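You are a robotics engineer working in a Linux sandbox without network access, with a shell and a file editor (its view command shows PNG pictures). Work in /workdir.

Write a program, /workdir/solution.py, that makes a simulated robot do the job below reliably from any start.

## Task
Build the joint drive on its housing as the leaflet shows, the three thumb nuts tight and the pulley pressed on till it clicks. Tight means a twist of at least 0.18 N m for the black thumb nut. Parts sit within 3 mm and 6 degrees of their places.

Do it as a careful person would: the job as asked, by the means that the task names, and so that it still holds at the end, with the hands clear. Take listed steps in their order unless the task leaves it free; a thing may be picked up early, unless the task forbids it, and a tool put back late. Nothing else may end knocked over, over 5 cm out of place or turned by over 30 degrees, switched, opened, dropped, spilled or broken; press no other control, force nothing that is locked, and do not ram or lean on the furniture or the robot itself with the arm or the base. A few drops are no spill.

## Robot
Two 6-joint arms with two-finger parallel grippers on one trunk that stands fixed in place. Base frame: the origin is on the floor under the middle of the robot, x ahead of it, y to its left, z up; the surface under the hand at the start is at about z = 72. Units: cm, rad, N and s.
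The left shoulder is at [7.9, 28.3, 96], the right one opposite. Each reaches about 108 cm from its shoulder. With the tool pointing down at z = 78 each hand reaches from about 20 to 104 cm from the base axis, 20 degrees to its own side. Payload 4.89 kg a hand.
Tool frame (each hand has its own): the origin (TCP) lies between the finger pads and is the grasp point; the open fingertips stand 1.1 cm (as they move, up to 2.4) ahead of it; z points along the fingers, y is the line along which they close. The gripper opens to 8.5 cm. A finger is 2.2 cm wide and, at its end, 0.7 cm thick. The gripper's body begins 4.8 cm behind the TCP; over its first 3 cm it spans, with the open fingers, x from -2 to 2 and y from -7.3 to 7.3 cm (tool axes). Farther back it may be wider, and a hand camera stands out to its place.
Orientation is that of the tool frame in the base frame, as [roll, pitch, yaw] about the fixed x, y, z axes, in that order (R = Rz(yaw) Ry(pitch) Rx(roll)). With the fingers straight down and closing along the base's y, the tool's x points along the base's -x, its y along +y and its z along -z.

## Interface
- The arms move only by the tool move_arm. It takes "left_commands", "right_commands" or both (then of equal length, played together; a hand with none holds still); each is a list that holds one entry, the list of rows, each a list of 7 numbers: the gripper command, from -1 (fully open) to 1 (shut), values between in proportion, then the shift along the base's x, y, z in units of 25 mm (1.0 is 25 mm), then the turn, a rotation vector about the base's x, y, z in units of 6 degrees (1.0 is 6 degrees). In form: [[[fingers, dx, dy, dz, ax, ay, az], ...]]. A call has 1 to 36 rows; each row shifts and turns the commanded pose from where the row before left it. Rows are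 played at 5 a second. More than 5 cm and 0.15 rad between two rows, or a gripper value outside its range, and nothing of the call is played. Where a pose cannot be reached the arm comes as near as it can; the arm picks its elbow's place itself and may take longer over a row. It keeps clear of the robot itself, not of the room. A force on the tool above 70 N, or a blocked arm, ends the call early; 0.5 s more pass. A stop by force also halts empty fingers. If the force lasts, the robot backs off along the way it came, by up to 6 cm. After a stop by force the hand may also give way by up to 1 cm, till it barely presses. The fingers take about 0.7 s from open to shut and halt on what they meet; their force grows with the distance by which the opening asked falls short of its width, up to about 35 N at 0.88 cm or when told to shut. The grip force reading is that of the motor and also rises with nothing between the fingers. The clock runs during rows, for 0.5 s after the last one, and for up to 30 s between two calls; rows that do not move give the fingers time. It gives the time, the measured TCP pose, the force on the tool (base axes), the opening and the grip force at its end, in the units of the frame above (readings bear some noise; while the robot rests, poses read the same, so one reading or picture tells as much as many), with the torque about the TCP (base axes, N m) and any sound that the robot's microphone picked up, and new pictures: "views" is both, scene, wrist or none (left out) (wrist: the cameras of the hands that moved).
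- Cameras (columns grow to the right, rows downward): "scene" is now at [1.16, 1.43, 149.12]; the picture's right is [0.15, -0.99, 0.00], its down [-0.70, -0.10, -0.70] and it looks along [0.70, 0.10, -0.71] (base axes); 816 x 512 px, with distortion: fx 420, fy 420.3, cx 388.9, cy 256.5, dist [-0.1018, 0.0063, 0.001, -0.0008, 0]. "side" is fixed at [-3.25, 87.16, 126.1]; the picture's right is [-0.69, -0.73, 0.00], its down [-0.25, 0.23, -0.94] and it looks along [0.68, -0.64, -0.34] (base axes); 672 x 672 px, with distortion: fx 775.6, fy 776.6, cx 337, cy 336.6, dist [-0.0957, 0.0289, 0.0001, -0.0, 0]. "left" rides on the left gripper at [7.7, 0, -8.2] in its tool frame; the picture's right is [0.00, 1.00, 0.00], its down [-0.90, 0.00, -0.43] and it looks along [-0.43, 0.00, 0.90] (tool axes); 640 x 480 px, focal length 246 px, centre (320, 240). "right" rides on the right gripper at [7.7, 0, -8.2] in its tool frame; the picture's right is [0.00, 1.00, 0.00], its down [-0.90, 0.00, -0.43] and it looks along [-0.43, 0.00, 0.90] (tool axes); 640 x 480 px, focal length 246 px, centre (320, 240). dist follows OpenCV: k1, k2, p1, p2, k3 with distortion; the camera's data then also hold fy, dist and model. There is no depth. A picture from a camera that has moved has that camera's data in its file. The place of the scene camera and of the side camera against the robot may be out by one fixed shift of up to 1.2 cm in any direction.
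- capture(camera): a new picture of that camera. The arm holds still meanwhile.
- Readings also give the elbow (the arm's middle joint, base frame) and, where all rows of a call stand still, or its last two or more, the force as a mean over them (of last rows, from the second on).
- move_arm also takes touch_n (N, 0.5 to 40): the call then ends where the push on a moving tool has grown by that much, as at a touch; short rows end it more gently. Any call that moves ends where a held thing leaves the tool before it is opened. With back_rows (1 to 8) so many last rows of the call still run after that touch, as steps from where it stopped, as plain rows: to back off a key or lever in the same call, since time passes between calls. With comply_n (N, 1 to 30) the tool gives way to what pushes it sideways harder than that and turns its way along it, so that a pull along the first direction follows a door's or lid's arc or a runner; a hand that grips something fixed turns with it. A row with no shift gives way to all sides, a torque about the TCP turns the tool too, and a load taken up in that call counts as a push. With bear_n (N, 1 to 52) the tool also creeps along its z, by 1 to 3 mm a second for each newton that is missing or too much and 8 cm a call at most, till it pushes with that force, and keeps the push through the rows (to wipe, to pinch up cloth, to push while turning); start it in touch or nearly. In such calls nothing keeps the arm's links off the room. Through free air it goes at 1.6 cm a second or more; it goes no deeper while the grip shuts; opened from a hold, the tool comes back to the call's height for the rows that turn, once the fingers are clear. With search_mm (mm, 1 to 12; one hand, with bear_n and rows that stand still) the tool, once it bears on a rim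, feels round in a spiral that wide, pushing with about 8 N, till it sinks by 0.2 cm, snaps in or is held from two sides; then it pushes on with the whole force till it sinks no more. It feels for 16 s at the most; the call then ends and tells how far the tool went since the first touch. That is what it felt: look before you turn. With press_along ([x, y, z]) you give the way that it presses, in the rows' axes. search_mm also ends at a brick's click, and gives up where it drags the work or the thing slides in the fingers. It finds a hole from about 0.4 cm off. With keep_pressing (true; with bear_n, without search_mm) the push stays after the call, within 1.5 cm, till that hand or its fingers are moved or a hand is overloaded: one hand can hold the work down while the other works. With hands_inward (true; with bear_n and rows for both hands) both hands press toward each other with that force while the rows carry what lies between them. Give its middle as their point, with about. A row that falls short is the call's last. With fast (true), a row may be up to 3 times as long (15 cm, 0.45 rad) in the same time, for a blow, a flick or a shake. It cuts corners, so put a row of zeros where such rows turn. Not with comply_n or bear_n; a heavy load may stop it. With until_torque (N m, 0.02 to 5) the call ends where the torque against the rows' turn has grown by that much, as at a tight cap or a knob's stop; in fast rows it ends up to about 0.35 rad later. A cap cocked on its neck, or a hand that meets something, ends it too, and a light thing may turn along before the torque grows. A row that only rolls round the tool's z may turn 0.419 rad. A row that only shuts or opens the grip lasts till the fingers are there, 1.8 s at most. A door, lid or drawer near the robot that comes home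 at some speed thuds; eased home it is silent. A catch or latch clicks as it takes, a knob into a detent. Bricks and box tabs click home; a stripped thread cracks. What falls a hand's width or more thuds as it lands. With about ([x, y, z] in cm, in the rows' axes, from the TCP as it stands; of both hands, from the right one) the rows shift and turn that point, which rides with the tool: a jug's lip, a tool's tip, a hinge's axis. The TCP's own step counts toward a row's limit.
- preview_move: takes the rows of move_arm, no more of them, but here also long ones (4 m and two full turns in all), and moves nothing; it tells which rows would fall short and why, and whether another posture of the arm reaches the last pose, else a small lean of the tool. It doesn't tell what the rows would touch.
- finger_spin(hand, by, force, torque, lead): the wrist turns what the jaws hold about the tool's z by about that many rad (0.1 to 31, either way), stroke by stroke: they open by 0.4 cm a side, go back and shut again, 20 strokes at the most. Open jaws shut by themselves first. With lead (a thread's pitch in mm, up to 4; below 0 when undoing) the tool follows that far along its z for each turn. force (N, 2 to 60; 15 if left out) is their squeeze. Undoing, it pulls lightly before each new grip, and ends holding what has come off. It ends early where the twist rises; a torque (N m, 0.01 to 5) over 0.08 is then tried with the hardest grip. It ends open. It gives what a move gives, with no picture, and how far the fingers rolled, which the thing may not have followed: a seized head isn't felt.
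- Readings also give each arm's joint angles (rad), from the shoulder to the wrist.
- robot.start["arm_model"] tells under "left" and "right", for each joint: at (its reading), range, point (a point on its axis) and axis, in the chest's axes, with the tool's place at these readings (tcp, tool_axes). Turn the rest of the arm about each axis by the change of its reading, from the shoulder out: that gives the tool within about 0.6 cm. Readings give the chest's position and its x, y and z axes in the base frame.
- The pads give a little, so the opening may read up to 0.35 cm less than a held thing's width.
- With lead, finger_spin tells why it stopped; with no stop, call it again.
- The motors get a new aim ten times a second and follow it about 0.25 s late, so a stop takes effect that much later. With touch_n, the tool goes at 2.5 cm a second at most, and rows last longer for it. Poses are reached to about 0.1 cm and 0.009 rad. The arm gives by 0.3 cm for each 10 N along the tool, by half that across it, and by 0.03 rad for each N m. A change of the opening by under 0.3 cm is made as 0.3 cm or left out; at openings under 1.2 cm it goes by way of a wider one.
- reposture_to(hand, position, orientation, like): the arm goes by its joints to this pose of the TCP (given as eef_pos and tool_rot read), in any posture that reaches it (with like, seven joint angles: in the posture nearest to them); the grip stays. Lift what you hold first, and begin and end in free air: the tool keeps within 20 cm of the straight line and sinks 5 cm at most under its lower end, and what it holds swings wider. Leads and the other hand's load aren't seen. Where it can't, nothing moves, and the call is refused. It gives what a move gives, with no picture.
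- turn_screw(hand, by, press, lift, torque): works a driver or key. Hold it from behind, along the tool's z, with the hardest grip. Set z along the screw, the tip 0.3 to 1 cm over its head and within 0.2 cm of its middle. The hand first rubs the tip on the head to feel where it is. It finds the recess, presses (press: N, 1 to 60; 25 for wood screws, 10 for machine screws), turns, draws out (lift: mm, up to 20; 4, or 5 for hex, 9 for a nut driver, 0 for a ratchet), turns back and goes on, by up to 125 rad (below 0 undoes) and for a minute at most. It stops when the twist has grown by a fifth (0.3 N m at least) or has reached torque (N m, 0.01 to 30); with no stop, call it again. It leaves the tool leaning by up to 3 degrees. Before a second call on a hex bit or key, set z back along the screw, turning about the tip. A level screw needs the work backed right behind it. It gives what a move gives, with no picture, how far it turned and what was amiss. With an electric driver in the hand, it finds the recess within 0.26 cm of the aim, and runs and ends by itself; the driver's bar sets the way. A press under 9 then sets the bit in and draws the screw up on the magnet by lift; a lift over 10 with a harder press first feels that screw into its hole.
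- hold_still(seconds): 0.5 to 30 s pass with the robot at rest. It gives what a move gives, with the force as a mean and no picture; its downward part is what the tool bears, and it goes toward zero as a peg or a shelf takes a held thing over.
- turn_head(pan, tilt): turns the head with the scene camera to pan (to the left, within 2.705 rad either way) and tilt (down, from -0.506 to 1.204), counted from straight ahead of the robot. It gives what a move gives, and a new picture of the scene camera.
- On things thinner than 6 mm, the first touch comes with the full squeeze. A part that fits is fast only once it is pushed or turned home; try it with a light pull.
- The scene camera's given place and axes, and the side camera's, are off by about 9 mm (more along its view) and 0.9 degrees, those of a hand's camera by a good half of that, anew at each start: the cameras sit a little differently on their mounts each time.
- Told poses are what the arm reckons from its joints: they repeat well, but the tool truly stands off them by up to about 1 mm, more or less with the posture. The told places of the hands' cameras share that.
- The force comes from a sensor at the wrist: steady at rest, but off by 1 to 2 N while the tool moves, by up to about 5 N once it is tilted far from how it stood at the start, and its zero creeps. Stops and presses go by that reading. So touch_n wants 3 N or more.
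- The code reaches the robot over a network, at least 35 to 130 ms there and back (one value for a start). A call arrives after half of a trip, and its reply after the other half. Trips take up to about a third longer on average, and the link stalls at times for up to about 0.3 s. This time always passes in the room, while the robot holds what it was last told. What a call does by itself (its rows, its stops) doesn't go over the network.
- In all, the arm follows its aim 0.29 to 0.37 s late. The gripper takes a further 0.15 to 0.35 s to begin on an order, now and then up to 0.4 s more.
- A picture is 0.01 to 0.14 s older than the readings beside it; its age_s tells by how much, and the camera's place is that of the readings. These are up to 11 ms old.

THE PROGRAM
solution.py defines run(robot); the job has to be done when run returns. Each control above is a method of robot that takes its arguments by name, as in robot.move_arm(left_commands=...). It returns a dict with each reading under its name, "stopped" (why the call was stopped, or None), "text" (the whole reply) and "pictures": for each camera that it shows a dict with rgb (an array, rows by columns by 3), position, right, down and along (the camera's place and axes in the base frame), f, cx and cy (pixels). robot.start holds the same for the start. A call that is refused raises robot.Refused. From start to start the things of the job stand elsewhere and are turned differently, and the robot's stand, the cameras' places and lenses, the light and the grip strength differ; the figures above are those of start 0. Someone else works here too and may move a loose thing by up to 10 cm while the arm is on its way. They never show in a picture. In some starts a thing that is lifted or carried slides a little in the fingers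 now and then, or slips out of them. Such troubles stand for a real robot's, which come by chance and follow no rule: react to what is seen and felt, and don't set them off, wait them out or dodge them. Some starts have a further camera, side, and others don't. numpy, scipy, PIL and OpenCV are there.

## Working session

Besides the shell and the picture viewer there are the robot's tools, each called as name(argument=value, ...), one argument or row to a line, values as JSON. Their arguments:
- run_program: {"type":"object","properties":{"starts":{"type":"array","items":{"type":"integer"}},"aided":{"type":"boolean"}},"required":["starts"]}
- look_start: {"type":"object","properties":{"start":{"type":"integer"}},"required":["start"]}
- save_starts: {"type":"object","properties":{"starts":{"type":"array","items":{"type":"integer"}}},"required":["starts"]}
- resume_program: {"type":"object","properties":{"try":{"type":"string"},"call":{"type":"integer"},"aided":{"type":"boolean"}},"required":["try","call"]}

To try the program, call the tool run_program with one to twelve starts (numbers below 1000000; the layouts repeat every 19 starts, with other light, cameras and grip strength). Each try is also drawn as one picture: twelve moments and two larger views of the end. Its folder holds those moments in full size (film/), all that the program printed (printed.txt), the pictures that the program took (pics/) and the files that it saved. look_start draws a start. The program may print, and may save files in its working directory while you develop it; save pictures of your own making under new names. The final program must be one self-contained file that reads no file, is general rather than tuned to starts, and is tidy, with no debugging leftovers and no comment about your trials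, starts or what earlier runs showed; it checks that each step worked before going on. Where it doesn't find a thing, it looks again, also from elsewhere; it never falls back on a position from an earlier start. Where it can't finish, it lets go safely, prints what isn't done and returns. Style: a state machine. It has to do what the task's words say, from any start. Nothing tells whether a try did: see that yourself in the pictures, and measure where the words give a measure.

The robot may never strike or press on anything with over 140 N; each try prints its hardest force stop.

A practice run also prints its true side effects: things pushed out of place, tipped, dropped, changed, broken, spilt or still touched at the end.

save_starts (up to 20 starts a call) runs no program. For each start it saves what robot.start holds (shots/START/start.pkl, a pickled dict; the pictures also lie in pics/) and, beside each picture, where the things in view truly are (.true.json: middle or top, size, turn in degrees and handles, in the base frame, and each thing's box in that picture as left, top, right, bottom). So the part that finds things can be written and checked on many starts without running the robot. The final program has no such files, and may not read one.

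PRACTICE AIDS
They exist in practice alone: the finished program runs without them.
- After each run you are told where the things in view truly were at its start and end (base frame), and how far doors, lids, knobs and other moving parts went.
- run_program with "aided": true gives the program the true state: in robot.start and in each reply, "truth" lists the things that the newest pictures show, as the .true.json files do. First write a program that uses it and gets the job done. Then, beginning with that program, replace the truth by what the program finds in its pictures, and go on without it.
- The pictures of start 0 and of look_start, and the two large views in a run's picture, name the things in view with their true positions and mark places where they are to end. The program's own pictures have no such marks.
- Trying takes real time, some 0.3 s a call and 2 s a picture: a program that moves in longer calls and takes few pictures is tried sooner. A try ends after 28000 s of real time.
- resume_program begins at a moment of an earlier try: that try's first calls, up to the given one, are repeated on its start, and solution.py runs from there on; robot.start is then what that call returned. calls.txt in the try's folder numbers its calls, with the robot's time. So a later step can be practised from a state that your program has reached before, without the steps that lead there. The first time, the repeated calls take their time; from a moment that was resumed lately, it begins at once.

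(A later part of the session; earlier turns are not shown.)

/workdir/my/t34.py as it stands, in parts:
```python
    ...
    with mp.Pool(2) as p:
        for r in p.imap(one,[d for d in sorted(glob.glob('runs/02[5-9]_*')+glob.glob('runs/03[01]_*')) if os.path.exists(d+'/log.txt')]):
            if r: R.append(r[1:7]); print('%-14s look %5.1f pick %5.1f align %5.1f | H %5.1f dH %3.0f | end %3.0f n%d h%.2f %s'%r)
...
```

run_program(
  starts=[200,201,202,203,204,205,206,207,208,209,210,211],
  aided=true,
)

```text
start 200: the program ran to its end; ended at 112 s after 52 calls; force stops 0; side effects: none; picture: runs/033_start200/film.png
truly, at the start (base frame, cm): drive housing middle [64.9, -6.1, 76.6], turned 31.0 degrees; brass cam middle [90.6, -22.2, 72.5], turned -102.0 degrees; ball bearing middle [97.1, -46.2, 72.5], turned -49.0 degrees; orange lobed disc middle [98.5, -31.7, 73.1], turned 170.0 degrees; steel pin middle [75.7, 1.0, 73.2], turned 110.0 degrees; steel pin middle [86.2, -5.8, 73.2], turned -63.0 degrees; steel pin middle [95.3, -7.1, 73.2], turned -75.0 degrees; steel pin middle [85.9, 4.4, 73.2], turned 58.0 degrees; steel pin middle [68.8, -16.8, 73.2], turned -27.0 degrees; steel pin middle [77.0, -7.8, 73.2], turned -160.0 degrees; steel pin middle [73.1, 22.5, 73.2], turned -133.0 degrees; blue output flange middle [68.7, -36.4, 74.1], turned -20.0 degrees; white cover middle [88.0, 19.6, 72.9], turned -163.0 degrees; black thumb nut middle [81.7, -23.3, 73.0], turned -112.0 degrees; black thumb nut middle [82.3, -18.4, 73.0], turned 164.0 degrees; black thumb nut middle [91.1, -15.1, 73.0], turned 125.0 degrees
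truly, at the end (base frame, cm): drive housing middle [64.9, -6.1, 76.6], turned 31.0 degrees; brass cam middle [65.5, -6.5, 78.0], turned 34.0 degrees; ball bearing middle [97.1, -46.2, 72.5], turned -49.0 degrees; orange lobed disc middle [98.5, -31.7, 73.1], turned 170.0 degrees; steel pin middle [75.7, 1.0, 73.2], turned 110.0 degrees; steel pin middle [86.2, -5.8, 73.2], turned -63.0 degrees; steel pin middle [95.3, -7.1, 73.2], turned -75.0 degrees; steel pin middle [85.9, 4.4, 73.2], turned 58.0 degrees; steel pin middle [68.8, -16.8, 73.2], turned -27.0 degrees; steel pin middle [77.0, -7.8, 73.2], turned -160.0 degrees; steel pin middle [73.1, 22.5, 73.2], turned -133.0 degrees; blue output flange middle [68.7, -36.4, 74.1], turned -20.0 degrees; white cover middle [88.0, 19.6, 72.9], turned -163.0 degrees; black thumb nut middle [81.7, -23.3, 73.0], turned -112.0 degrees; black thumb nut middle [82.3, -18.4, 73.0], turned 164.0 degrees; black thumb nut middle [91.1, -15.1, 73.0], turned 125.0 degrees
)
  File "/workdir/my/camonly.py", line 9, in mychoose
    if len(self.bench.built)>=1: raise Done()
                                 ^^^^^^^^^^^^
camonly.Done

t 112.2 real 119 calls 52 |

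start 201: the program ran to its end; ended at 117 s after 51 calls; force stops 0; side effects: none; picture: runs/033_start201/film.png
truly, at the start (base frame, cm): drive housing middle [71.5, 16.8, 76.6], turned 0.0 degrees; brass cam middle [85.8, 20.8, 72.5], turned -74.0 degrees; ball bearing middle [83.6, 0.9, 72.5], turned -115.0 degrees; orange lobed disc middle [62.4, 1.0, 73.1], turned 38.0 degrees; steel pin middle [70.3, 29.7, 73.2], turned 136.0 degrees; steel pin middle [58.6, 24.7, 73.2], turned 20.0 degrees; steel pin middle [68.7, 43.2, 73.2], turned 1.0 degrees; steel pin middle [82.6, 42.0, 73.2], turned 97.0 degrees; steel pin middle [53.5, 28.7, 73.2], turned -118.0 degrees; steel pin middle [60.3, 12.6, 73.2], turned -86.0 degrees; steel pin middle [80.7, 8.0, 73.2], turned 96.0 degrees; blue output flange middle [60.4, -27.8, 74.1], turned 169.0 degrees; white cover middle [80.0, 31.6, 72.9], turned -65.0 degrees; black thumb nut middle [82.0, 12.6, 73.0], turned -120.0 degrees; black thumb nut middle [83.0, -5.3, 73.0], turned -171.0 degrees; black thumb nut middle [76.4, -4.5, 73.0], turned -16.0 degrees
truly, at the end (base frame, cm): drive housing middle [70.9, 16.5, 76.6], turned -1.0 degrees; brass cam middle [71.1, 15.8, 78.0], turned 0.0 degrees; ball bearing middle [83.6, 0.9, 72.5], turned -115.0 degrees; orange lobed disc middle [62.4, 1.0, 73.1], turned 38.0 degrees; steel pin middle [70.3, 29.7, 73.2], turned 136.0 degrees; steel pin middle [58.6, 24.7, 73.2], turned 20.0 degrees; steel pin middle [68.7, 43.2, 73.2], turned 1.0 degrees; steel pin middle [82.6, 42.0, 73.2], turned 97.0 degrees; steel pin middle [53.5, 28.7, 73.2], turned -118.0 degrees; steel pin middle [60.3, 12.6, 73.2], turned -86.0 degrees; steel pin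 middle [80.7, 8.0, 73.2], turned 96.0 degrees; blue output flange middle [60.4, -27.8, 74.1], turned 169.0 degrees; white cover middle [80.0, 31.6, 72.9], turned -65.0 degrees; black thumb nut middle [82.0, 12.6, 73.0], turned -120.0 degrees; black thumb nut middle [83.0, -5.3, 73.0], turned -171.0 degrees; black thumb nut middle [76.4, -4.5, 73.0], turned -16.0 degrees
)
  File "/workdir/my/camonly.py", line 9, in mychoose
    if len(self.bench.built)>=1: raise Done()
                                 ^^^^^^^^^^^^
camonly.Done

t 117.1 real 127 calls 51 |

start 202: the program ran to its end; ended at 100 s after 50 calls; force stops 0; side effects: none; picture: runs/033_start202/film.png
truly, at the start (base frame, cm): drive housing middle [82.3, 5.3, 76.6], turned -167.0 degrees; brass cam middle [66.6, 4.1, 72.5], turned 13.0 degrees; ball bearing middle [67.1, -14.3, 72.5], turned 24.0 degrees; orange lobed disc middle [91.9, -19.0, 73.1], turned -159.0 degrees; steel pin middle [70.7, 36.4, 73.2], turned 49.0 degrees; steel pin middle [61.3, 18.4, 73.2], turned -93.0 degrees; steel pin middle [80.6, 16.0, 73.2], turned -23.0 degrees; steel pin middle [81.7, -9.5, 73.2], turned -4.0 degrees; steel pin middle [64.0, 21.9, 73.2], turned -128.0 degrees; steel pin middle [72.7, 15.1, 73.2], turned -76.0 degrees; steel pin middle [71.0, 5.0, 73.2], turned -170.0 degrees; blue output flange middle [81.8, -18.7, 74.1], turned -169.0 degrees; white cover middle [85.7, 31.4, 72.9], turned -109.0 degrees; black thumb nut middle [64.6, -6.0, 73.0], turned -17.0 degrees; black thumb nut middle [90.2, -10.8, 73.0], turned 124.0 degrees; black thumb nut middle [59.4, -11.5, 73.0], turned -110.0 degrees
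truly, at the end (base frame, cm): drive housing middle [82.3, 5.3, 76.6], turned -167.0 degrees; brass cam middle [81.9, 6.0, 78.0], turned -167.0 degrees; ball bearing middle [67.1, -14.3, 72.5], turned 24.0 degrees; orange lobed disc middle [91.9, -19.0, 73.1], turned -159.0 degrees; steel pin middle [70.7, 36.4, 73.2], turned 49.0 degrees; steel pin middle [61.3, 18.4, 73.2], turned -93.0 degrees; steel pin middle [80.6, 16.0, 73.2], turned -23.0 degrees; steel pin middle [81.7, -9.5, 73.2], turned -4.0 degrees; steel pin middle [64.0, 21.9, 73.2], turned -128.0 degrees; steel pin middle [72.7, 15.1, 73.2], turned -76.0 degrees; steel pin middle [71.0, 5.0, 73.2], turned -170.0 degrees; blue output flange middle [81.8, -18.7, 74.1], turned -169.0 degrees; white cover middle [85.7, 31.4, 72.9], turned -109.0 degrees; black thumb nut middle [64.6, -6.0, 73.0], turned -17.0 degrees; black thumb nut middle [90.2, -10.8, 73.0], turned 124.0 degrees; black thumb nut middle [59.4, -11.5, 73.0], turned -110.0 degrees
)
  File "/workdir/my/camonly.py", line 9, in mychoose
    if len(self.bench.built)>=1: raise Done()
                                 ^^^^^^^^^^^^
camonly.Done

t 99.8 real 118 calls 50 |

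start 203: the program ran to its end; ended at 92 s after 47 calls; force stops 0; side effects: none; picture: runs/033_start203/film.png
truly, at the start (base frame, cm): drive housing middle [77.9, 7.6, 76.6], turned -96.0 degrees; brass cam middle [66.6, 23.5, 72.5], turned 148.0 degrees; ball bearing middle [87.4, -5.1, 72.5], turned -83.0 degrees; orange lobed disc middle [77.6, -5.3, 73.1], turned 31.0 degrees; steel pin middle [87.0, 9.1, 73.2], turned 59.0 degrees; steel pin middle [68.4, 18.8, 73.2], turned 9.0 degrees; steel pin middle [62.6, 20.0, 73.2], turned -58.0 degrees; steel pin middle [65.7, 38.8, 73.2], turned -29.0 degrees; steel pin middle [60.5, 8.5, 73.2], turned -19.0 degrees; steel pin middle [64.8, 12.3, 73.2], turned -89.0 degrees; steel pin middle [91.0, 37.9, 73.2], turned 25.0 degrees; blue output flange middle [88.2, -21.2, 74.1], turned -22.0 degrees; white cover middle [87.4, 25.4, 72.9], turned 117.0 degrees; black thumb nut middle [75.8, 18.0, 73.0], turned -72.0 degrees; black thumb nut middle [71.9, -27.9, 73.0], turned 75.0 degrees; black thumb nut middle [65.5, -27.3, 73.0], turned -120.0 degrees
truly, at the end (base frame, cm): drive housing middle [77.9, 7.6, 76.6], turned -96.0 degrees; brass cam middle [77.1, 7.3, 78.0], turned -91.0 degrees; ball bearing middle [87.4, -5.1, 72.5], turned -83.0 degrees; orange lobed disc middle [77.6, -5.3, 73.1], turned 31.0 degrees; steel pin middle [87.0, 9.1, 73.2], turned 59.0 degrees; steel pin middle [68.4, 18.8, 73.2], turned 9.0 degrees; steel pin middle [62.6, 20.0, 73.2], turned -58.0 degrees; steel pin middle [65.7, 38.8, 73.2], turned -29.0 degrees; steel pin middle [60.5, 8.5, 73.2], turned -19.0 degrees; steel pin middle [64.8, 12.3, 73.2], turned -89.0 degrees; steel pin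 middle [91.0, 37.9, 73.2], turned 25.0 degrees; blue output flange middle [88.2, -21.2, 74.1], turned -22.0 degrees; white cover middle [87.4, 25.4, 72.9], turned 117.0 degrees; black thumb nut middle [75.8, 18.0, 73.0], turned -72.0 degrees; black thumb nut middle [71.9, -27.9, 73.0], turned 75.0 degrees; black thumb nut middle [65.5, -27.3, 73.0], turned -120.0 degrees
)
  File "/workdir/my/camonly.py", line 9, in mychoose
    if len(self.bench.built)>=1: raise Done()
                                 ^^^^^^^^^^^^
camonly.Done

t 92.2 real 109 calls 47 |

start 204: the program ran to its end; ended at 120 s after 59 calls; force stops 0; side effects: none; picture: runs/033_start204/film.png
truly, at the start (base frame, cm): drive housing middle [82.4, -1.2, 76.6], turned 90.0 degrees; brass cam middle [92.8, -24.7, 72.5], turned 169.0 degrees; ball bearing middle [71.8, -24.6, 72.5], turned 110.0 degrees; orange lobed disc middle [97.8, -15.5, 73.1], turned 84.0 degrees; steel pin middle [74.2, -8.7, 73.2], turned 82.0 degrees; steel pin middle [86.8, -14.7, 73.2], turned 90.0 degrees; steel pin middle [70.5, 8.8, 73.2], turned 63.0 degrees; steel pin middle [82.6, 36.2, 73.2], turned -91.0 degrees; steel pin middle [72.0, 0.1, 73.2], turned -152.0 degrees; steel pin middle [63.9, 12.7, 73.2], turned 6.0 degrees; steel pin middle [66.1, 8.7, 73.2], turned -63.0 degrees; blue output flange middle [87.3, -33.5, 74.1], turned 157.0 degrees; white cover middle [90.7, 15.2, 72.9], turned -167.0 degrees; black thumb nut middle [79.1, -13.0, 73.0], turned -39.0 degrees; black thumb nut middle [66.4, -24.7, 73.0], turned -139.0 degrees; black thumb nut middle [68.1, -5.6, 73.0], turned -36.0 degrees
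truly, at the end (base frame, cm): drive housing middle [77.8, 6.3, 76.6], turned 68.0 degrees; brass cam middle [78.6, 6.3, 78.0], turned 68.0 degrees; ball bearing middle [71.8, -24.6, 72.5], turned 110.0 degrees; orange lobed disc middle [97.8, -15.5, 73.1], turned 84.0 degrees; steel pin middle [74.2, -8.7, 73.2], turned 82.0 degrees; steel pin middle [86.8, -14.7, 73.2], turned 90.0 degrees; steel pin middle [70.5, 8.8, 73.2], turned 63.0 degrees; steel pin middle [82.6, 36.2, 73.2], turned -91.0 degrees; steel pin middle [72.0, 0.1, 73.2], turned -152.0 degrees; steel pin middle [63.9, 12.7, 73.2], turned 6.0 degrees; steel pin middle [66.1, 8.7, 73.2], turned -63.0 degrees; blue output flange middle [87.3, -33.5, 74.1], turned 157.0 degrees; white cover middle [90.7, 15.2, 72.9], turned -167.0 degrees; black thumb nut middle [79.1, -13.0, 73.0], turned -39.0 degrees; black thumb nut middle [66.4, -24.7, 73.0], turned -139.0 degrees; black thumb nut middle [68.1, -5.6, 73.0], turned -36.0 degrees
)
  File "/workdir/my/camonly.py", line 9, in mychoose
    if len(self.bench.built)>=1: raise Done()
                                 ^^^^^^^^^^^^
camonly.Done

t 120.1 real 125 calls 59 |

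start 205: the program ran to its end; ended at 88 s after 47 calls; force stops 0; side effects: none; picture: runs/033_start205/film.png
truly, at the start (base frame, cm): drive housing middle [73.6, -4.7, 76.6], turned -65.0 degrees; brass cam middle [58.9, 7.5, 72.5], turned -49.0 degrees; ball bearing middle [86.8, -22.8, 72.5], turned -177.0 degrees; orange lobed disc middle [55.8, -31.5, 73.1], turned -178.0 degrees; steel pin middle [84.7, -1.5, 73.2], turned -172.0 degrees; steel pin middle [84.5, 3.0, 73.2], turned 60.0 degrees; steel pin middle [64.4, 10.0, 73.2], turned -3.0 degrees; steel pin middle [70.0, 6.8, 73.2], turned -177.0 degrees; steel pin middle [59.4, 12.7, 73.2], turned 174.0 degrees; steel pin middle [88.3, -6.2, 73.2], turned 25.0 degrees; steel pin middle [59.8, -1.0, 73.2], turned -78.0 degrees; blue output flange middle [75.2, -35.6, 74.1], turned -25.0 degrees; white cover middle [79.7, 19.0, 72.9], turned -110.0 degrees; black thumb nut middle [88.8, -0.5, 73.0], turned 165.0 degrees; black thumb nut middle [70.1, -17.1, 73.0], turned -125.0 degrees; black thumb nut middle [85.9, -17.4, 73.0], turned 73.0 degrees
truly, at the end (base frame, cm): drive housing middle [73.6, -4.7, 76.6], turned -65.0 degrees; brass cam middle [73.0, -5.3, 78.0], turned -62.0 degrees; ball bearing middle [86.8, -22.8, 72.5], turned -177.0 degrees; orange lobed disc middle [55.8, -31.5, 73.1], turned -178.0 degrees; steel pin middle [84.7, -1.5, 73.2], turned -172.0 degrees; steel pin middle [84.5, 3.0, 73.2], turned 60.0 degrees; steel pin middle [64.4, 10.0, 73.2], turned -3.0 degrees; steel pin middle [70.0, 6.8, 73.2], turned -177.0 degrees; steel pin middle [59.4, 12.7, 73.2], turned 174.0 degrees; steel pin middle [88.3, -6.2, 73.2], turned 25.0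 degrees; steel pin middle [59.8, -1.0, 73.2], turned -78.0 degrees; blue output flange middle [75.2, -35.6, 74.1], turned -25.0 degrees; white cover middle [79.7, 19.0, 72.9], turned -110.0 degrees; black thumb nut middle [88.8, -0.5, 73.0], turned 165.0 degrees; black thumb nut middle [70.1, -17.1, 73.0], turned -125.0 degrees; black thumb nut middle [85.9, -17.4, 73.0], turned 73.0 degrees
)
  File "/workdir/my/camonly.py", line 9, in mychoose
    if len(self.bench.built)>=1: raise Done()
                                 ^^^^^^^^^^^^
camonly.Done

t 88.2 real 105 calls 47 |

start 206: the program ran to its end; ended at 120 s after 62 calls; force stops 0; side effects: none; picture: runs/033_start206/film.png
truly, at the start (base frame, cm): drive housing middle [80.8, -1.4, 76.6], turned 63.0 degrees; brass cam middle [72.1, -16.9, 72.5], turned -180.0 degrees; ball bearing middle [67.2, 3.2, 72.5], turned 162.0 degrees; orange lobed disc middle [81.5, -25.8, 73.1], turned -157.0 degrees; steel pin middle [94.4, 8.2, 73.2], turned 86.0 degrees; steel pin middle [79.3, -15.2, 73.2], turned -152.0 degrees; steel pin middle [66.0, -1.6, 73.2], turned 59.0 degrees; steel pin middle [70.7, -4.9, 73.2], turned 77.0 degrees; steel pin middle [72.5, 9.7, 73.2], turned -135.0 degrees; steel pin middle [59.8, 6.7, 73.2], turned 52.0 degrees; steel pin middle [78.4, 18.5, 73.2], turned 4.0 degrees; blue output flange middle [74.1, -38.2, 74.1], turned -59.0 degrees; white cover middle [91.1, 23.2, 72.9], turned -94.0 degrees; black thumb nut middle [84.4, -34.7, 73.0], turned -169.0 degrees; black thumb nut middle [84.4, -14.6, 73.0], turned -19.0 degrees; black thumb nut middle [62.0, -13.3, 73.0], turned -42.0 degrees
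truly, at the end (base frame, cm): drive housing middle [76.3, 1.8, 76.6], turned 67.0 degrees; brass cam middle [77.1, 1.8, 78.0], turned 66.0 degrees; ball bearing middle [67.2, 3.2, 72.5], turned 162.0 degrees; orange lobed disc middle [81.5, -25.8, 73.1], turned -157.0 degrees; steel pin middle [94.4, 8.2, 73.2], turned 86.0 degrees; steel pin middle [79.3, -15.2, 73.2], turned -152.0 degrees; steel pin middle [66.0, -1.6, 73.2], turned 59.0 degrees; steel pin middle [70.7, -4.9, 73.2], turned 77.0 degrees; steel pin middle [72.5, 9.7, 73.2], turned -135.0 degrees; steel pin middle [59.8, 6.7, 73.2], turned 52.0 degrees; steel pin middle [78.4, 18.5, 73.2], turned 4.0 degrees; blue output flange middle [74.1, -38.2, 74.1], turned -59.0 degrees; white cover middle [91.1, 23.2, 72.9], turned -94.0 degrees; black thumb nut middle [84.4, -34.7, 73.0], turned -169.0 degrees; black thumb nut middle [84.4, -14.6, 73.0], turned -19.0 degrees; black thumb nut middle [62.0, -13.3, 73.0], turned -42.0 degrees
)
  File "/workdir/my/camonly.py", line 9, in mychoose
    if len(self.bench.built)>=1: raise Done()
                                 ^^^^^^^^^^^^
camonly.Done

t 120.0 real 136 calls 62 |

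start 207: the program ran to its end; ended at 106 s after 48 calls; force stops 0; side effects: none; picture: runs/033_start207/film.png
truly, at the start (base frame, cm): drive housing middle [77.1, 5.8, 76.6], turned -15.0 degrees; brass cam middle [89.5, -13.9, 72.5], turned 92.0 degrees; ball bearing middle [91.7, -5.5, 72.5], turned 179.0 degrees; orange lobed disc middle [89.2, -29.0, 73.1], turned 178.0 degrees; steel pin middle [62.8, 26.9, 73.2], turned 3.0 degrees; steel pin middle [66.6, 19.0, 73.2], turned 12.0 degrees; steel pin middle [62.4, 16.9, 73.2], turned -37.0 degrees; steel pin middle [79.7, 25.2, 73.2], turned 117.0 degrees; steel pin middle [78.5, 16.4, 73.2], turned -86.0 degrees; steel pin middle [63.9, 31.2, 73.2], turned -131.0 degrees; steel pin middle [59.9, 11.6, 73.2], turned -107.0 degrees; blue output flange middle [82.2, -6.7, 74.1], turned 4.0 degrees; white cover middle [88.2, 31.9, 72.9], turned 94.0 degrees; black thumb nut middle [84.5, 18.8, 73.0], turned -55.0 degrees; black thumb nut middle [91.4, 14.6, 73.0], turned 166.0 degrees; black thumb nut middle [66.7, -5.9, 73.0], turned 79.0 degrees
truly, at the end (base frame, cm): drive housing middle [77.1, 5.8, 76.6], turned -15.0 degrees; brass cam middle [77.1, 5.0, 78.0], turned -14.0 degrees; ball bearing middle [91.7, -5.5, 72.5], turned 179.0 degrees; orange lobed disc middle [89.2, -29.0, 73.1], turned 178.0 degrees; steel pin middle [62.8, 26.9, 73.2], turned 3.0 degrees; steel pin middle [66.6, 19.0, 73.2], turned 12.0 degrees; steel pin middle [62.4, 16.9, 73.2], turned -37.0 degrees; steel pin middle [79.7, 25.2, 73.2], turned 117.0 degrees; steel pin middle [78.5, 16.4, 73.2], turned -86.0 degrees; steel pin middle [63.9, 31.2, 73.2], turned -131.0 degrees; steel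 pin middle [59.9, 11.6, 73.2], turned -107.0 degrees; blue output flange middle [82.2, -6.7, 74.1], turned 4.0 degrees; white cover middle [88.2, 31.9, 72.9], turned 94.0 degrees; black thumb nut middle [84.5, 18.8, 73.0], turned -55.0 degrees; black thumb nut middle [91.4, 14.6, 73.0], turned 166.0 degrees; black thumb nut middle [66.7, -5.9, 73.0], turned 79.0 degrees
)
  File "/workdir/my/camonly.py", line 9, in mychoose
    if len(self.bench.built)>=1: raise Done()
                                 ^^^^^^^^^^^^
camonly.Done

t 105.9 real 115 calls 48 |

start 208: the program ran to its end; ended at 161 s after 84 calls; force stops 0; side effects: none; picture: runs/033_start208/film.png
truly, at the start (base frame, cm): drive housing middle [79.9, 5.0, 76.6], turned -90.0 degrees; brass cam middle [63.5, 8.8, 72.5], turned 162.0 degrees; ball bearing middle [95.7, -9.3, 72.5], turned 53.0 degrees; orange lobed disc middle [81.3, -9.4, 73.1], turned 40.0 degrees; steel pin middle [77.7, 21.5, 73.2], turned -61.0 degrees; steel pin middle [63.2, 17.1, 73.2], turned -34.0 degrees; steel pin middle [79.7, 13.6, 73.2], turned -104.0 degrees; steel pin middle [70.7, 35.4, 73.2], turned -164.0 degrees; steel pin middle [69.3, 10.9, 73.2], turned -156.0 degrees; steel pin middle [90.2, 2.0, 73.2], turned 87.0 degrees; steel pin middle [62.5, 2.4, 73.2], turned -17.0 degrees; blue output flange middle [85.8, -21.3, 74.1], turned -74.0 degrees; white cover middle [87.8, 27.6, 72.9], turned 44.0 degrees; black thumb nut middle [76.3, -25.5, 73.0], turned -123.0 degrees; black thumb nut middle [60.1, -11.6, 73.0], turned 73.0 degrees; black thumb nut middle [94.8, -25.3, 73.0], turned -96.0 degrees
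truly, at the end (base frame, cm): drive housing middle [80.0, 5.0, 76.6], turned -90.0 degrees; brass cam middle [79.2, 4.7, 78.0], turned -88.0 degrees; ball bearing middle [95.7, -9.3, 72.5], turned 53.0 degrees; orange lobed disc middle [81.3, -9.4, 73.1], turned 40.0 degrees; steel pin middle [77.7, 21.5, 73.2], turned -61.0 degrees; steel pin middle [63.2, 17.1, 73.2], turned -34.0 degrees; steel pin middle [79.7, 13.6, 73.2], turned -104.0 degrees; steel pin middle [70.7, 35.4, 73.2], turned -164.0 degrees; steel pin middle [69.3, 10.9, 73.2], turned -156.0 degrees; steel pin middle [90.2, 2.0, 73.2], turned 87.0 degrees; steel pin middle [62.5, 2.4, 73.2], turned -17.0 degrees; blue output flange middle [85.8, -21.3, 74.1], turned -74.0 degrees; white cover middle [87.8, 27.6, 72.9], turned 44.0 degrees; black thumb nut middle [76.3, -25.5, 73.0], turned -123.0 degrees; black thumb nut middle [60.1, -11.6, 73.0], turned 73.0 degrees; black thumb nut middle [94.8, -25.3, 73.0], turned -96.0 degrees
)
  File "/workdir/my/camonly.py", line 9, in mychoose
    if len(self.bench.built)>=1: raise Done()
                                 ^^^^^^^^^^^^
camonly.Done

t 160.5 real 158 calls 84 | setback: not found: bearing | setback: not found: bearing

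start 209: the program ran to its end; ended at 97 s after 47 calls; force stops 0; side effects: none; picture: runs/033_start209/film.png
truly, at the start (base frame, cm): drive housing middle [80.3, 8.4, 76.6], turned 123.0 degrees; brass cam middle [93.2, 16.6, 72.5], turned 74.0 degrees; ball bearing middle [70.6, -30.3, 72.5], turned -66.0 degrees; orange lobed disc middle [80.4, -9.9, 73.1], turned 87.0 degrees; steel pin middle [97.7, 10.6, 73.2], turned 93.0 degrees; steel pin middle [68.6, 18.7, 73.2], turned 86.0 degrees; steel pin middle [63.3, 7.7, 73.2], turned -54.0 degrees; steel pin middle [69.6, 36.2, 73.2], turned 62.0 degrees; steel pin middle [67.8, 40.1, 73.2], turned -109.0 degrees; steel pin middle [89.6, 20.0, 73.2], turned 152.0 degrees; steel pin middle [93.5, 13.3, 73.2], turned 73.0 degrees; blue output flange middle [94.7, -20.3, 74.1], turned 49.0 degrees; white cover middle [92.3, 33.0, 72.9], turned -118.0 degrees; black thumb nut middle [92.0, 6.8, 73.0], turned -7.0 degrees; black thumb nut middle [76.6, -17.1, 73.0], turned 0.0 degrees; black thumb nut middle [71.8, -4.7, 73.0], turned -33.0 degrees
truly, at the end (base frame, cm): drive housing middle [80.3, 8.4, 76.6], turned 123.0 degrees; brass cam middle [80.8, 9.0, 78.0], turned 126.0 degrees; ball bearing middle [70.6, -30.3, 72.5], turned -66.0 degrees; orange lobed disc middle [80.4, -9.9, 73.1], turned 87.0 degrees; steel pin middle [97.7, 10.6, 73.2], turned 93.0 degrees; steel pin middle [68.6, 18.7, 73.2], turned 86.0 degrees; steel pin middle [63.3, 7.7, 73.2], turned -54.0 degrees; steel pin middle [69.6, 36.2, 73.2], turned 62.0 degrees; steel pin middle [67.8, 40.1, 73.2], turned -109.0 degrees; steel pin middle [89.6, 20.0, 73.2], turned 152.0 degrees; steel pin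 middle [93.5, 13.3, 73.2], turned 73.0 degrees; blue output flange middle [94.7, -20.3, 74.1], turned 49.0 degrees; white cover middle [92.3, 33.0, 72.9], turned -118.0 degrees; black thumb nut middle [92.0, 6.8, 73.0], turned -7.0 degrees; black thumb nut middle [76.6, -17.1, 73.0], turned 0.0 degrees; black thumb nut middle [71.8, -4.7, 73.0], turned -33.0 degrees
)
  File "/workdir/my/camonly.py", line 9, in mychoose
    if len(self.bench.built)>=1: raise Done()
                                 ^^^^^^^^^^^^
camonly.Done

t 97.0 real 109 calls 47 |

start 210: the program ran to its end; ended at 101 s after 48 calls; force stops 0; side effects: none; picture: runs/033_start210/film.png
truly, at the start (base frame, cm): drive housing middle [76.9, -1.6, 76.6], turned 38.0 degrees; brass cam middle [83.3, -34.8, 72.5], turned -82.0 degrees; ball bearing middle [86.8, -26.1, 72.5], turned -133.0 degrees; orange lobed disc middle [68.1, -24.7, 73.1], turned -106.0 degrees; steel pin middle [57.3, -14.4, 73.2], turned 21.0 degrees; steel pin middle [90.4, 5.1, 73.2], turned 107.0 degrees; steel pin middle [88.7, -7.8, 73.2], turned 138.0 degrees; steel pin middle [73.5, -12.4, 73.2], turned -82.0 degrees; steel pin middle [64.6, -7.1, 73.2], turned 102.0 degrees; steel pin middle [72.2, 20.2, 73.2], turned 92.0 degrees; steel pin middle [71.9, -17.9, 73.2], turned -143.0 degrees; blue output flange middle [63.6, -37.2, 74.1], turned 178.0 degrees; white cover middle [84.5, 21.8, 72.9], turned 29.0 degrees; black thumb nut middle [55.2, -30.7, 73.0], turned -104.0 degrees; black thumb nut middle [59.3, -44.1, 73.0], turned 80.0 degrees; black thumb nut middle [88.9, -20.1, 73.0], turned -12.0 degrees
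truly, at the end (base frame, cm): drive housing middle [76.9, -1.6, 76.6], turned 38.0 degrees; brass cam middle [77.6, -2.0, 78.0], turned 41.0 degrees; ball bearing middle [86.8, -26.1, 72.5], turned -133.0 degrees; orange lobed disc middle [68.1, -24.7, 73.1], turned -106.0 degrees; steel pin middle [57.3, -14.4, 73.2], turned 21.0 degrees; steel pin middle [90.4, 5.1, 73.2], turned 107.0 degrees; steel pin middle [88.7, -7.8, 73.2], turned 138.0 degrees; steel pin middle [73.5, -12.4, 73.2], turned -82.0 degrees; steel pin middle [64.6, -7.1, 73.2], turned 102.0 degrees; steel pin middle [72.2, 20.2, 73.2], turned 92.0 degrees; steel pin middle [71.9, -17.9, 73.2], turned -143.0 degrees; blue output flange middle [63.6, -37.2, 74.1], turned 178.0 degrees; white cover middle [84.5, 21.8, 72.9], turned 29.0 degrees; black thumb nut middle [55.2, -30.7, 73.0], turned -104.0 degrees; black thumb nut middle [59.3, -44.1, 73.0], turned 80.0 degrees; black thumb nut middle [88.9, -20.1, 73.0], turned -12.0 degrees
)
  File "/workdir/my/camonly.py", line 9, in mychoose
    if len(self.bench.built)>=1: raise Done()
                                 ^^^^^^^^^^^^
camonly.Done

t 100.7 real 114 calls 48 |

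start 211: the program ran to its end; ended at 110 s after 52 calls; force stops 0; side effects: none; picture: runs/033_start211/film.png
truly, at the start (base frame, cm): drive housing middle [74.6, -10.5, 76.6], turned 94.0 degrees; brass cam middle [68.1, -38.0, 72.5], turned -112.0 degrees; ball bearing middle [64.8, 4.4, 72.5], turned -78.0 degrees; orange lobed disc middle [89.6, 3.6, 73.1], turned -44.0 degrees; steel pin middle [76.5, 7.6, 73.2], turned -86.0 degrees; steel pin middle [76.8, 33.1, 73.2], turned 7.0 degrees; steel pin middle [58.3, -3.0, 73.2], turned 135.0 degrees; steel pin middle [82.1, 8.1, 73.2], turned -136.0 degrees; steel pin middle [71.6, 30.3, 73.2], turned -126.0 degrees; steel pin middle [74.8, 11.1, 73.2], turned 127.0 degrees; steel pin middle [79.9, 3.9, 73.2], turned -27.0 degrees; blue output flange middle [90.1, -30.4, 74.1], turned 60.0 degrees; white cover middle [84.6, 24.9, 72.9], turned 85.0 degrees; black thumb nut middle [69.9, -21.6, 73.0], turned 142.0 degrees; black thumb nut middle [84.6, -21.4, 73.0], turned 118.0 degrees; black thumb nut middle [59.4, -20.4, 73.0], turned -24.0 degrees
truly, at the end (base frame, cm): drive housing middle [74.5, -10.5, 76.6], turned 94.0 degrees; brass cam middle [75.3, -10.2, 78.0], turned 95.0 degrees; ball bearing middle [64.8, 4.4, 72.5], turned -78.0 degrees; orange lobed disc middle [89.6, 3.6, 73.1], turned -44.0 degrees; steel pin middle [76.5, 7.6, 73.2], turned -86.0 degrees; steel pin middle [76.8, 33.1, 73.2], turned 7.0 degrees; steel pin middle [58.3, -3.0, 73.2], turned 135.0 degrees; steel pin middle [82.1, 8.1, 73.2], turned -136.0 degrees; steel pin middle [71.6, 30.3, 73.2], turned -126.0 degrees; steel pin middle [74.8, 11.1, 73.2], turned 127.0 degrees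; steel pin middle [79.9, 3.9, 73.2], turned -27.0 degrees; blue output flange middle [90.1, -30.4, 74.1], turned 60.0 degrees; white cover middle [84.6, 24.9, 72.9], turned 85.0 degrees; black thumb nut middle [69.9, -21.6, 73.0], turned 142.0 degrees; black thumb nut middle [84.6, -21.4, 73.0], turned 118.0 degrees; black thumb nut middle [59.4, -20.4, 73.0], turned -24.0 degrees
)
  File "/workdir/my/camonly.py", line 9, in mychoose
    if len(self.bench.built)>=1: raise Done()
                                 ^^^^^^^^^^^^
camonly.Done

t 110.0 real 125 calls 52 |
```

```bash
cd /workdir; cp final.py solution.py; sed -i "s#glob.glob('runs/02\[5-9\]_\*')+glob.glob('runs/03\[01\]_\*')#glob.glob('runs/'+sys.argv[1]+'_*')#" my/t34.py; python3 my/t34.py 033; grep -hE "> (insert|search) cam" runs/033_*/log.txt; sed -n 140,400p src/35_bench.py
```

```text
033_start200   look  -4.2 pick  -2.0 align  -2.4 | H  -0.1 dH   0 | end   3 n2 h1.01 right
033_start201   look  -1.8 pick  -1.3 align   5.2 | H  -0.2 dH  -1 | end   1 n2 h1.01 left
033_start202   look  -0.5 pick  -0.7 align  -1.5 | H  -0.7 dH   0 | end   0 n2 h0.88 left
033_start203   look  -1.4 pick  -7.8 align  -2.7 | H   0.2 dH   0 | end   5 n1 h-0.07 left
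033_start204   look   1.1 pick   1.6 align  -0.6 | H   0.0 dH   0 | end   0 n1 h0.05 right
033_start205   look  -2.8 pick  -3.4 align  -2.9 | H   0.5 dH   0 | end   3 n1 h0.02 left
033_start206   look   1.0 pick   0.3 align   0.7 | H  -0.2 dH   0 | end  -1 n2 h1.02 left
033_start207   look   0.2 pick  -0.9 align  -1.4 | H  -0.1 dH   0 | end   1 n1 h-0.06 right
033_start208   look   3.4 pick  -0.7 align  -3.0 | H   0.2 dH   0 | end   2 n2 h0.99 left
033_start209   look   2.5 pick   0.2 align  -7.2 | H   0.0 dH   0 | end   3 n1 h0.05 left
033_start210   look  -3.2 pick  -2.5 align  -1.8 | H   0.5 dH   0 | end   3 n1 h-0.00 right
033_start211   look  -1.6 pick  -0.5 align  -0.8 | H   0.1 dH   0 | end   1 n2 h0.91 right
[-0.591 -1.475 -1.535  0.012 -0.083  1.75 ] [2.234 2.293 2.739 0.316 0.276 1.639]
    > insert cam [0.] 0.30 0.00 5.50 y0.0 1.01
    > insert cam [0.] 0.30 0.00 5.50 y0.0 0.97
    > search cam [0] 0.30 0.00 5.50 y0.0 -0.03
    > insert cam [0.] 0.30 0.00 5.50 y0.0 1.01
    > insert cam [0.] 0.30 0.00 5.50 y0.0 0.42
    > search cam [0] 0.30 0.00 5.50 y0.0 -0.21
    > insert cam [0.] 0.30 0.00 5.50 y0.0 0.88
    > insert cam [0.] 0.30 0.00 5.50 y0.0 -0.02
    > insert cam [0.] 0.30 0.00 5.50 y0.0 -0.07
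    > insert cam [0.] 0.30 0.00 5.50 y0.0 0.05
    > insert cam [0.] 0.30 0.00 5.50 y0.0 0.02
    > insert cam [0.] 0.30 0.00 5.50 y0.0 1.02
    > insert cam [0.] 0.30 0.00 5.50 y0.0 0.97
    > search cam [0] 0.30 0.00 5.50 y0.0 -0.03
    > insert cam [0.] 0.30 0.00 5.50 y0.0 -0.06
    > insert cam [0.] 0.30 0.00 5.50 y0.0 0.99
    > insert cam [0.] 0.30 0.00 5.50 y0.0 0.02
    > insert cam [0.] 0.30 0.00 5.50 y0.0 0.05
    > insert cam [0.] 0.30 0.00 5.50 y0.0 -0.00
    > insert cam [0.] 0.30 0.00 5.50 y0.0 0.91
    > insert cam [0.] 0.30 0.00 5.50 y0.0 0.88
    > search cam [0] 0.30 0.00 5.50 y0.0 -0.11


def fit_askew(views, shape, pose, others):
    """Fits a wide part that may rest on another with its edge, and gives the upright pose nearest to that."""
    fit = refine(views, shape, pose, (1, 1, 0.4, 0.12, 0.12, 0.3), others, spans=(5, 4, 3, 2, 1.5))
    x, y, _ = apply(fit.pose, (0, 0, shape.height / 2))
    return Fit(upright(x, y, max(fit.pose[2, 3], pose[2, 3]), yaw_of(fit.pose)), fit.score)


def identify(thing, views, others, least_score=None):
    """Fits a part near its supposed place, however it is turned; as one that has fallen over, if that fits better."""
    candidates = []
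    for shape in sorted(shapes_of(thing.shape.kind), key=lambda shape: shape is not thing.shape):
        pose = sweep(views[0], shape, thing.pose, 0.5 + 0.25 * shape.radius, others, shape.symmetry)
        fit = refine(views, shape, pose, (1, 1, 0, 0, 0, 0.3), others, spans=(3, 2, 1.5))
        if LOOKS[shape.name].hue == "steel":
            fit = Fit(fit.pose, band_score(views, fit.pose, others))
        elif shape.radius > 3 and 0.2 < fit.score < 0.6:
            fit = fit_askew(views, shape, fit.pose, others)
        DEBUG.append((("top " if least_score else "") + shape.name, thing.pose[:2, 3], *fit))
        candidates.append(Candidate(fit.score - (least_score or LOOKS[shape.name].score), Thing(shape, fit.pose)))
        if candidates[-1].margin > SURE_MARGIN:
            break
    return max(candidates, key=lambda candidate: candidate.margin)


def round_patch(radius):
    return cv2.getStructuringElement(cv2.MORPH_ELLIPSE, (2 * int(radius / CELL + 0.6) + 1,) * 2)


def largest_region(mask, deep, wide):
    """The largest piece of a mask once its holes are filled and all that is smaller than a rectangle is gone."""
    rectangle = np.ones((round(deep / CELL) | 1, round(wide / CELL) | 1))
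    filled = ndimage.binary_fill_holes(mask).astype(np.uint8)
    labels, _ = ndimage.label(cv2.morphologyEx(filled, cv2.MORPH_OPEN, rectangle))
    return labels == 1 + np.bincount(labels.ravel(), minlength=2)[1:].argmax()


def fixture(level, cells, radius, tops):
    """A thing that is no part of the drive, as columns on cells of the bench."""
    columns = np.column_stack(np.broadcast_arrays(*cells.T, radius, 0.0, tops))
    return Thing(Shape("fixture", [], columns), upright(0, 0, level))


class Bench:
    """What stands on the bench, as far as pictures have shown it."""

    def __init__(self):
        self.level = ROUGH_LEVEL
        self.outline = None
        self.leaflet = None
        self.rack = None
        self.housing = None
        self.built = []
        self.loose = []
        self.blocked = []
        self.ruled_out = []

    def mounted(self):
        return [Thing(shape, self.housing @ seat) for shape, seat in self.built]

    def things(self, without=None):
        things = [thing for thing in (self.leaflet, self.rack) if thing] + self.blocked + self.loose + self.mounted()
        if self.housing is not None:
            things.append(Thing(SHAPES["housing"], self.housing))
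        return [thing for thing in things if without is None or thing.pose is not without.pose]

    def replace(self, old, new):
        """Notes that a thing now stands elsewhere, or, without a new one, that it's no longer loose."""
        if new is not None and new.shape.kind == "housing":
            self.housing = new.pose
        else:
            self.loose = [thing for thing in self.loose if thing is not old] + ([new] if new else [])

    def missing(self, kind):
        """How many things of a kind haven't been found."""
        return COUNTS.get(kind, 1) - sum(thing.shape.kind == kind for thing in self.things())

    def open_places(self, kind):
        """The places on the housing that still wait for a part of a kind."""
        taken = [seat[:2, 3] for shape, seat in self.built if shape.kind == kind]
        return [place for place in PLACES[kind] if all(np.linalg.norm(place[:2] - spot) > 1 for spot in taken)]

    def inset(self, points):
        """How far points lie inside the bench's outline."""
        return -(np.asarray(points) @ self.outline[:, :2].T + self.outline[:, 2]).max(-1)

    def room(self, points, without=None):
        """How far points of the bench's top lie from the nearest thing."""
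        columns = columns_of(self.things(without))
        distances = np.linalg.norm(np.asarray(points)[..., None, :] - columns[:, :2], axis=-1)
        return (distances - columns[:, 2]).min(-1, initial=99)

    def map_fixtures(self, chart):
        """Finds the bench's outline, the leaflet, which leans back from its foot, and the flat pin rack."""
        wood = chart.mean("wood", 0)
        self.outline = ConvexHull(chart.cells[largest_region(wood - chart.mean("odd", 0) > 0.6, 3, 3)]).equations
        on_bench = self.inset(chart.cells) > 0
        paper = largest_region((wood < 0.15) & (chart.layers("wood", 0)[1].sum(0) > 0) & on_bench, 3, 18)
        rack = largest_region((chart.mean("teal", 1.0) > 0.5) & on_bench & ~paper, 3, 3)
        self.leaflet = self.rack = None
        if paper.any():
            rows = np.flatnonzero(paper.any(0))
            x, y = chart.cells[paper.argmax(0)[rows], rows].T
            front = x < np.median(x) + 4
            slope, offset, *_ = theilslopes(x[front], y[front])
            back, across = (grid.ravel() for grid in np.meshgrid(
                np.arange(1.0, 13, 1.5), np.linspace(y[front].min(), y[front].max(), 30)))
            self.leaflet = fixture(self.level, np.c_[offset + slope * across + back, across], 1.2, 2.3 * back + 1)
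        if rack.any():
            corners = cv2.boxPoints(cv2.minAreaRect(chart.cells[rack].astype(np.float32)))
            inner = corners + 0.7 * unit(corners.mean(0) - corners)
            cells = np.linspace(np.linspace(inner[0], inner[1], 9), np.linspace(inner[3], inner[2], 9), 9)
            self.rack = fixture(self.level, cells.reshape(-1, 2), 0.7, 1.1)

    def chart(self, views):
        chart = Chart(views, self.level, (40, -64), (120, 64))
        self.map_fixtures(chart)
        return chart

    def spot_housing(self, views):
        """Finds the housing roughly, in views from cameras that aren't calibrated yet."""
        chart = self.chart(views)
        for spot in chart.spots(LOOKS["housing"], self.inset(chart.cells) > 4):
            for view in chart.showing(np.r_[spot, self.level + PLATE])[:2]:
                fit = fit_uncalibrated(view, upright(*spot, self.level), True)
                if fit.score > LOOKS["housing"].score:
                    return upright(*fit.pose[:2, 3], self.level, yaw_of(fit.pose))
        return None

    def follow_housing(self, views, extra=()):
        """Fits the housing near its last known pose, and farther off if it isn't there. Tells whether it was found."""
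        holes = [k for k, hole in enumerate(PLACES["pin"]) if any(hole is place for place in self.open_places("pin"))]
        shape = make_housing(holes, covered=not self.open_places("cover"))

        def fit_at(pose):
            for spans in ((5, 3), (2, 1.5)):
                others = [Thing(part, pose @ seat) for part, seat in self.built if part.kind != "cover"] + list(extra)
                pose, score = refine(views, shape, pose, (1, 1, 0.05, 0, 0, 0.2), others, spans)
            return Fit(pose, score)

        known, fits = upright(*self.housing[:2, 3], self.level, yaw_of(self.housing)), []
        for reach in (0, 2, 12):
            fit = fit_at(sweep(views[0], shape, turned_by(known, -TAU / 6), reach, extra, TAU / 3) if reach else known)
            if reach and not self.built:
                fit = max((fit_at(turned_by(fit.pose, yaw)) for yaw in turns(3)), key=lambda fit: fit.score)
            DEBUG.append(("housing", reach, fit.pose, fit.score))
            fits.append(fit)
            if fit.score > 0.55:
                self.housing = fit.pose
                return True
        if fits[0].score > max(0.42, max(fit.score for fit in fits) - 0.03):
            self.housing = fits[0].pose
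            return True
        return False

    def recognise(self, views):
        """Finds all that stands on the bench anew, from views that cover it."""
        chart = self.chart(views)
        earlier, self.loose, self.blocked = self.loose, [], []
        if self.housing is not None and not self.follow_housing(chart.showing(self.housing[:3, 3] + [0, 0, PLATE])[:3]):
            self.housing = self.housing if self.built else None
        chart.hide_hue("teal")
        for thing in self.things(self.rack):
            chart.hide(thing, 1.3 if thing is self.leaflet else 0.35)
        for kind in dict.fromkeys(SHAPES[name].kind for name in LOOKS):
            found = sorted(self.candidates(chart, kind), key=lambda candidate: -candidate.margin)
            for _, thing in itertools.chain(found, self.faint_candidates(chart, kind, earlier)):
                free = self.room(thing.pose[:2, 3], self.rack) > 0.9 * min(LOOKS[thing.shape.name].radius, 1.5)
                if free and self.missing(kind):
                    self.replace(None, thing)
                    chart.hide(thing)

    def candidates(self, chart, kind):
        """What is found of a kind at the free spots that have one of its hues."""
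        sure = []
        for shape in shapes_of(kind) if self.missing(kind) else ():
            looks = LOOKS[shape.name]
            least_room = 0.8 * min(looks.radius, 1.5) + 0.5 * (looks.hue == "odd")
            for spot in itertools.islice(chart.spots(looks, self.inset(chart.cells) > 1), 30):
                views = chart.showing(np.r_[spot, self.level + looks.height])[:3]
                if (len(views) < 2 or self.room(spot, self.rack) < least_room
                        or any(np.linalg.norm(spot - other) < shape.radius for other in sure)):
                    continue
                candidate = identify(Thing(shape, upright(*spot, self.level)), views, self.things())
                if candidate.margin < 0 or self.is_ruled_out(candidate.thing):
                    continue
                yield candidate
                if candidate.margin > SURE_MARGIN:
                    sure.append(candidate.thing.pose[:2, 3])
                if len(sure) >= self.missing(kind):
                    return

    def faint_candidates(self, chart, kind, earlier):
        """Things of a kind that show only faintly now, but at a place where they were seen before."""
        for thing in earlier:
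            looks = LOOKS[thing.shape.name]
            views = chart.showing(thing.pose[:3, 3] + [0, 0, looks.height])[:3]
            if thing.shape.kind == kind and self.missing(kind) and views and not self.is_ruled_out(thing):
                candidate = identify(thing, views, self.things())
                if candidate.margin > -0.35 * looks.score:
                    yield candidate

    def find_fallen(self, views, kind):
        """Finds a part that has fallen onto the housing, into a seat or not."""
        fits, share = (self.plain_fits, 0.7) if kind in PERCHES else (self.coloured_fits, 1.0)
        candidates = [Candidate(score - share * LOOKS[shape.name].score, Thing(shape, pose))
                      for shape in (PINS_ON_PLATE if kind == "pin" else [SHAPES[kind]])
                      for pose, score in fits(views, shape)]
        best = max(candidates, key=lambda candidate: candidate.margin, default=None)
        DEBUG.append(("fallen " + best.thing.shape.name, [tilt_of(best.thing.pose)], inv(self.housing) @ best.thing.pose, best.margin) if best else ("fallen", [0], np.eye(4), -1))
        return best.thing if best and best.margin > 0 else None

    def coloured_fits(self, views, shape):
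        """Fits of a part that nothing else resembles, anywhere on the housing, level or askew."""
        others, seat = self.things(), PLACES[shape.kind][0]
        guesses = [self.housing @ upright(*seat)]
        for height, view in zip(np.arange(PLATE, seat[2] + 2.5, 0.4), itertools.cycle(views)):
            middle = self.housing @ upright(0, 0, height)
            guesses.append(sweep(view, shape, middle, max(2.5, 6 - shape.radius), others, shape.symmetry))
        for guess, askew in itertools.product(guesses, (0, 0.2)):
            pose, score = refine(views, shape, guess, (1, 1, 1, askew, askew, 0.3), others, spans=(7, 5, 4, 3, 2, 1.5))
            if pose[2, 3] > self.level + min(seat[2], SHOULDER) - 0.3:
                yield Fit(pose, score - 0.4 * askew)

    def plain_fits(self, views, shape):
        """Fits of a pin or nut in a free seat or on the face that would catch it, clear of what is there already."""
        others, (ring, height) = self.things(), PERCHES[shape.kind]
        columns = columns_of(others)
        guesses = [self.housing @ upright(*place) for place in self.open_places(shape.kind) if not shape.righted]
        for spot, view in zip(polar(ring, turns(24)), itertools.cycle(views)):
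            guesses.append(sweep(view, shape, self.housing @ upright(*spot, height), 1.6, others, shape.symmetry))
        for guess in guesses:
            fit = refine(views, shape, guess, (1, 1, 0.03, 0, 0, 0.3), others, spans=(3, 2, 1.5))
            tall = columns[columns[:, 4] > fit.pose[2, 3] + 0.9]
            if (np.linalg.norm(tall[:, :2] - fit.pose[:2, 3], axis=1) > tall[:, 2] + 0.3).all():
                yield fit

    def seat_of(self, thing):
        """The seat, if any, in which a part sits."""
        pose = inv(self.housing) @ thing.pose
        for place in self.open_places(thing.shape.kind):
            if not thing.shape.righted and np.linalg.norm(pose[:3, 3] - place) < 0.25 and tilt_of(pose) < 0.06:
                return upright(*place)
        return None

    def is_ruled_out(self, thing):
        return any(apart(thing, other) < 1 for other in self.ruled_out)

    def still_there(self, view, thing):
        """Whether a view leaves no doubt that a thing stands where it did."""
        others = self.things(thing)
        if view.shows(apply(thing.pose, thing.shape.rims.reshape(-1, 3)), others).mean() < 0.9:
            return True
        fit = refine([view], thing.shape, thing.pose, (0.3, 0.3, 0, 0, 0, 0.1), others, spans=(4, 2, 1.5))
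        DEBUG.append(("still " + thing.shape.name, thing.pose[:2, 3], fit.pose, fit.score))
        return fit.score > 0.2
```

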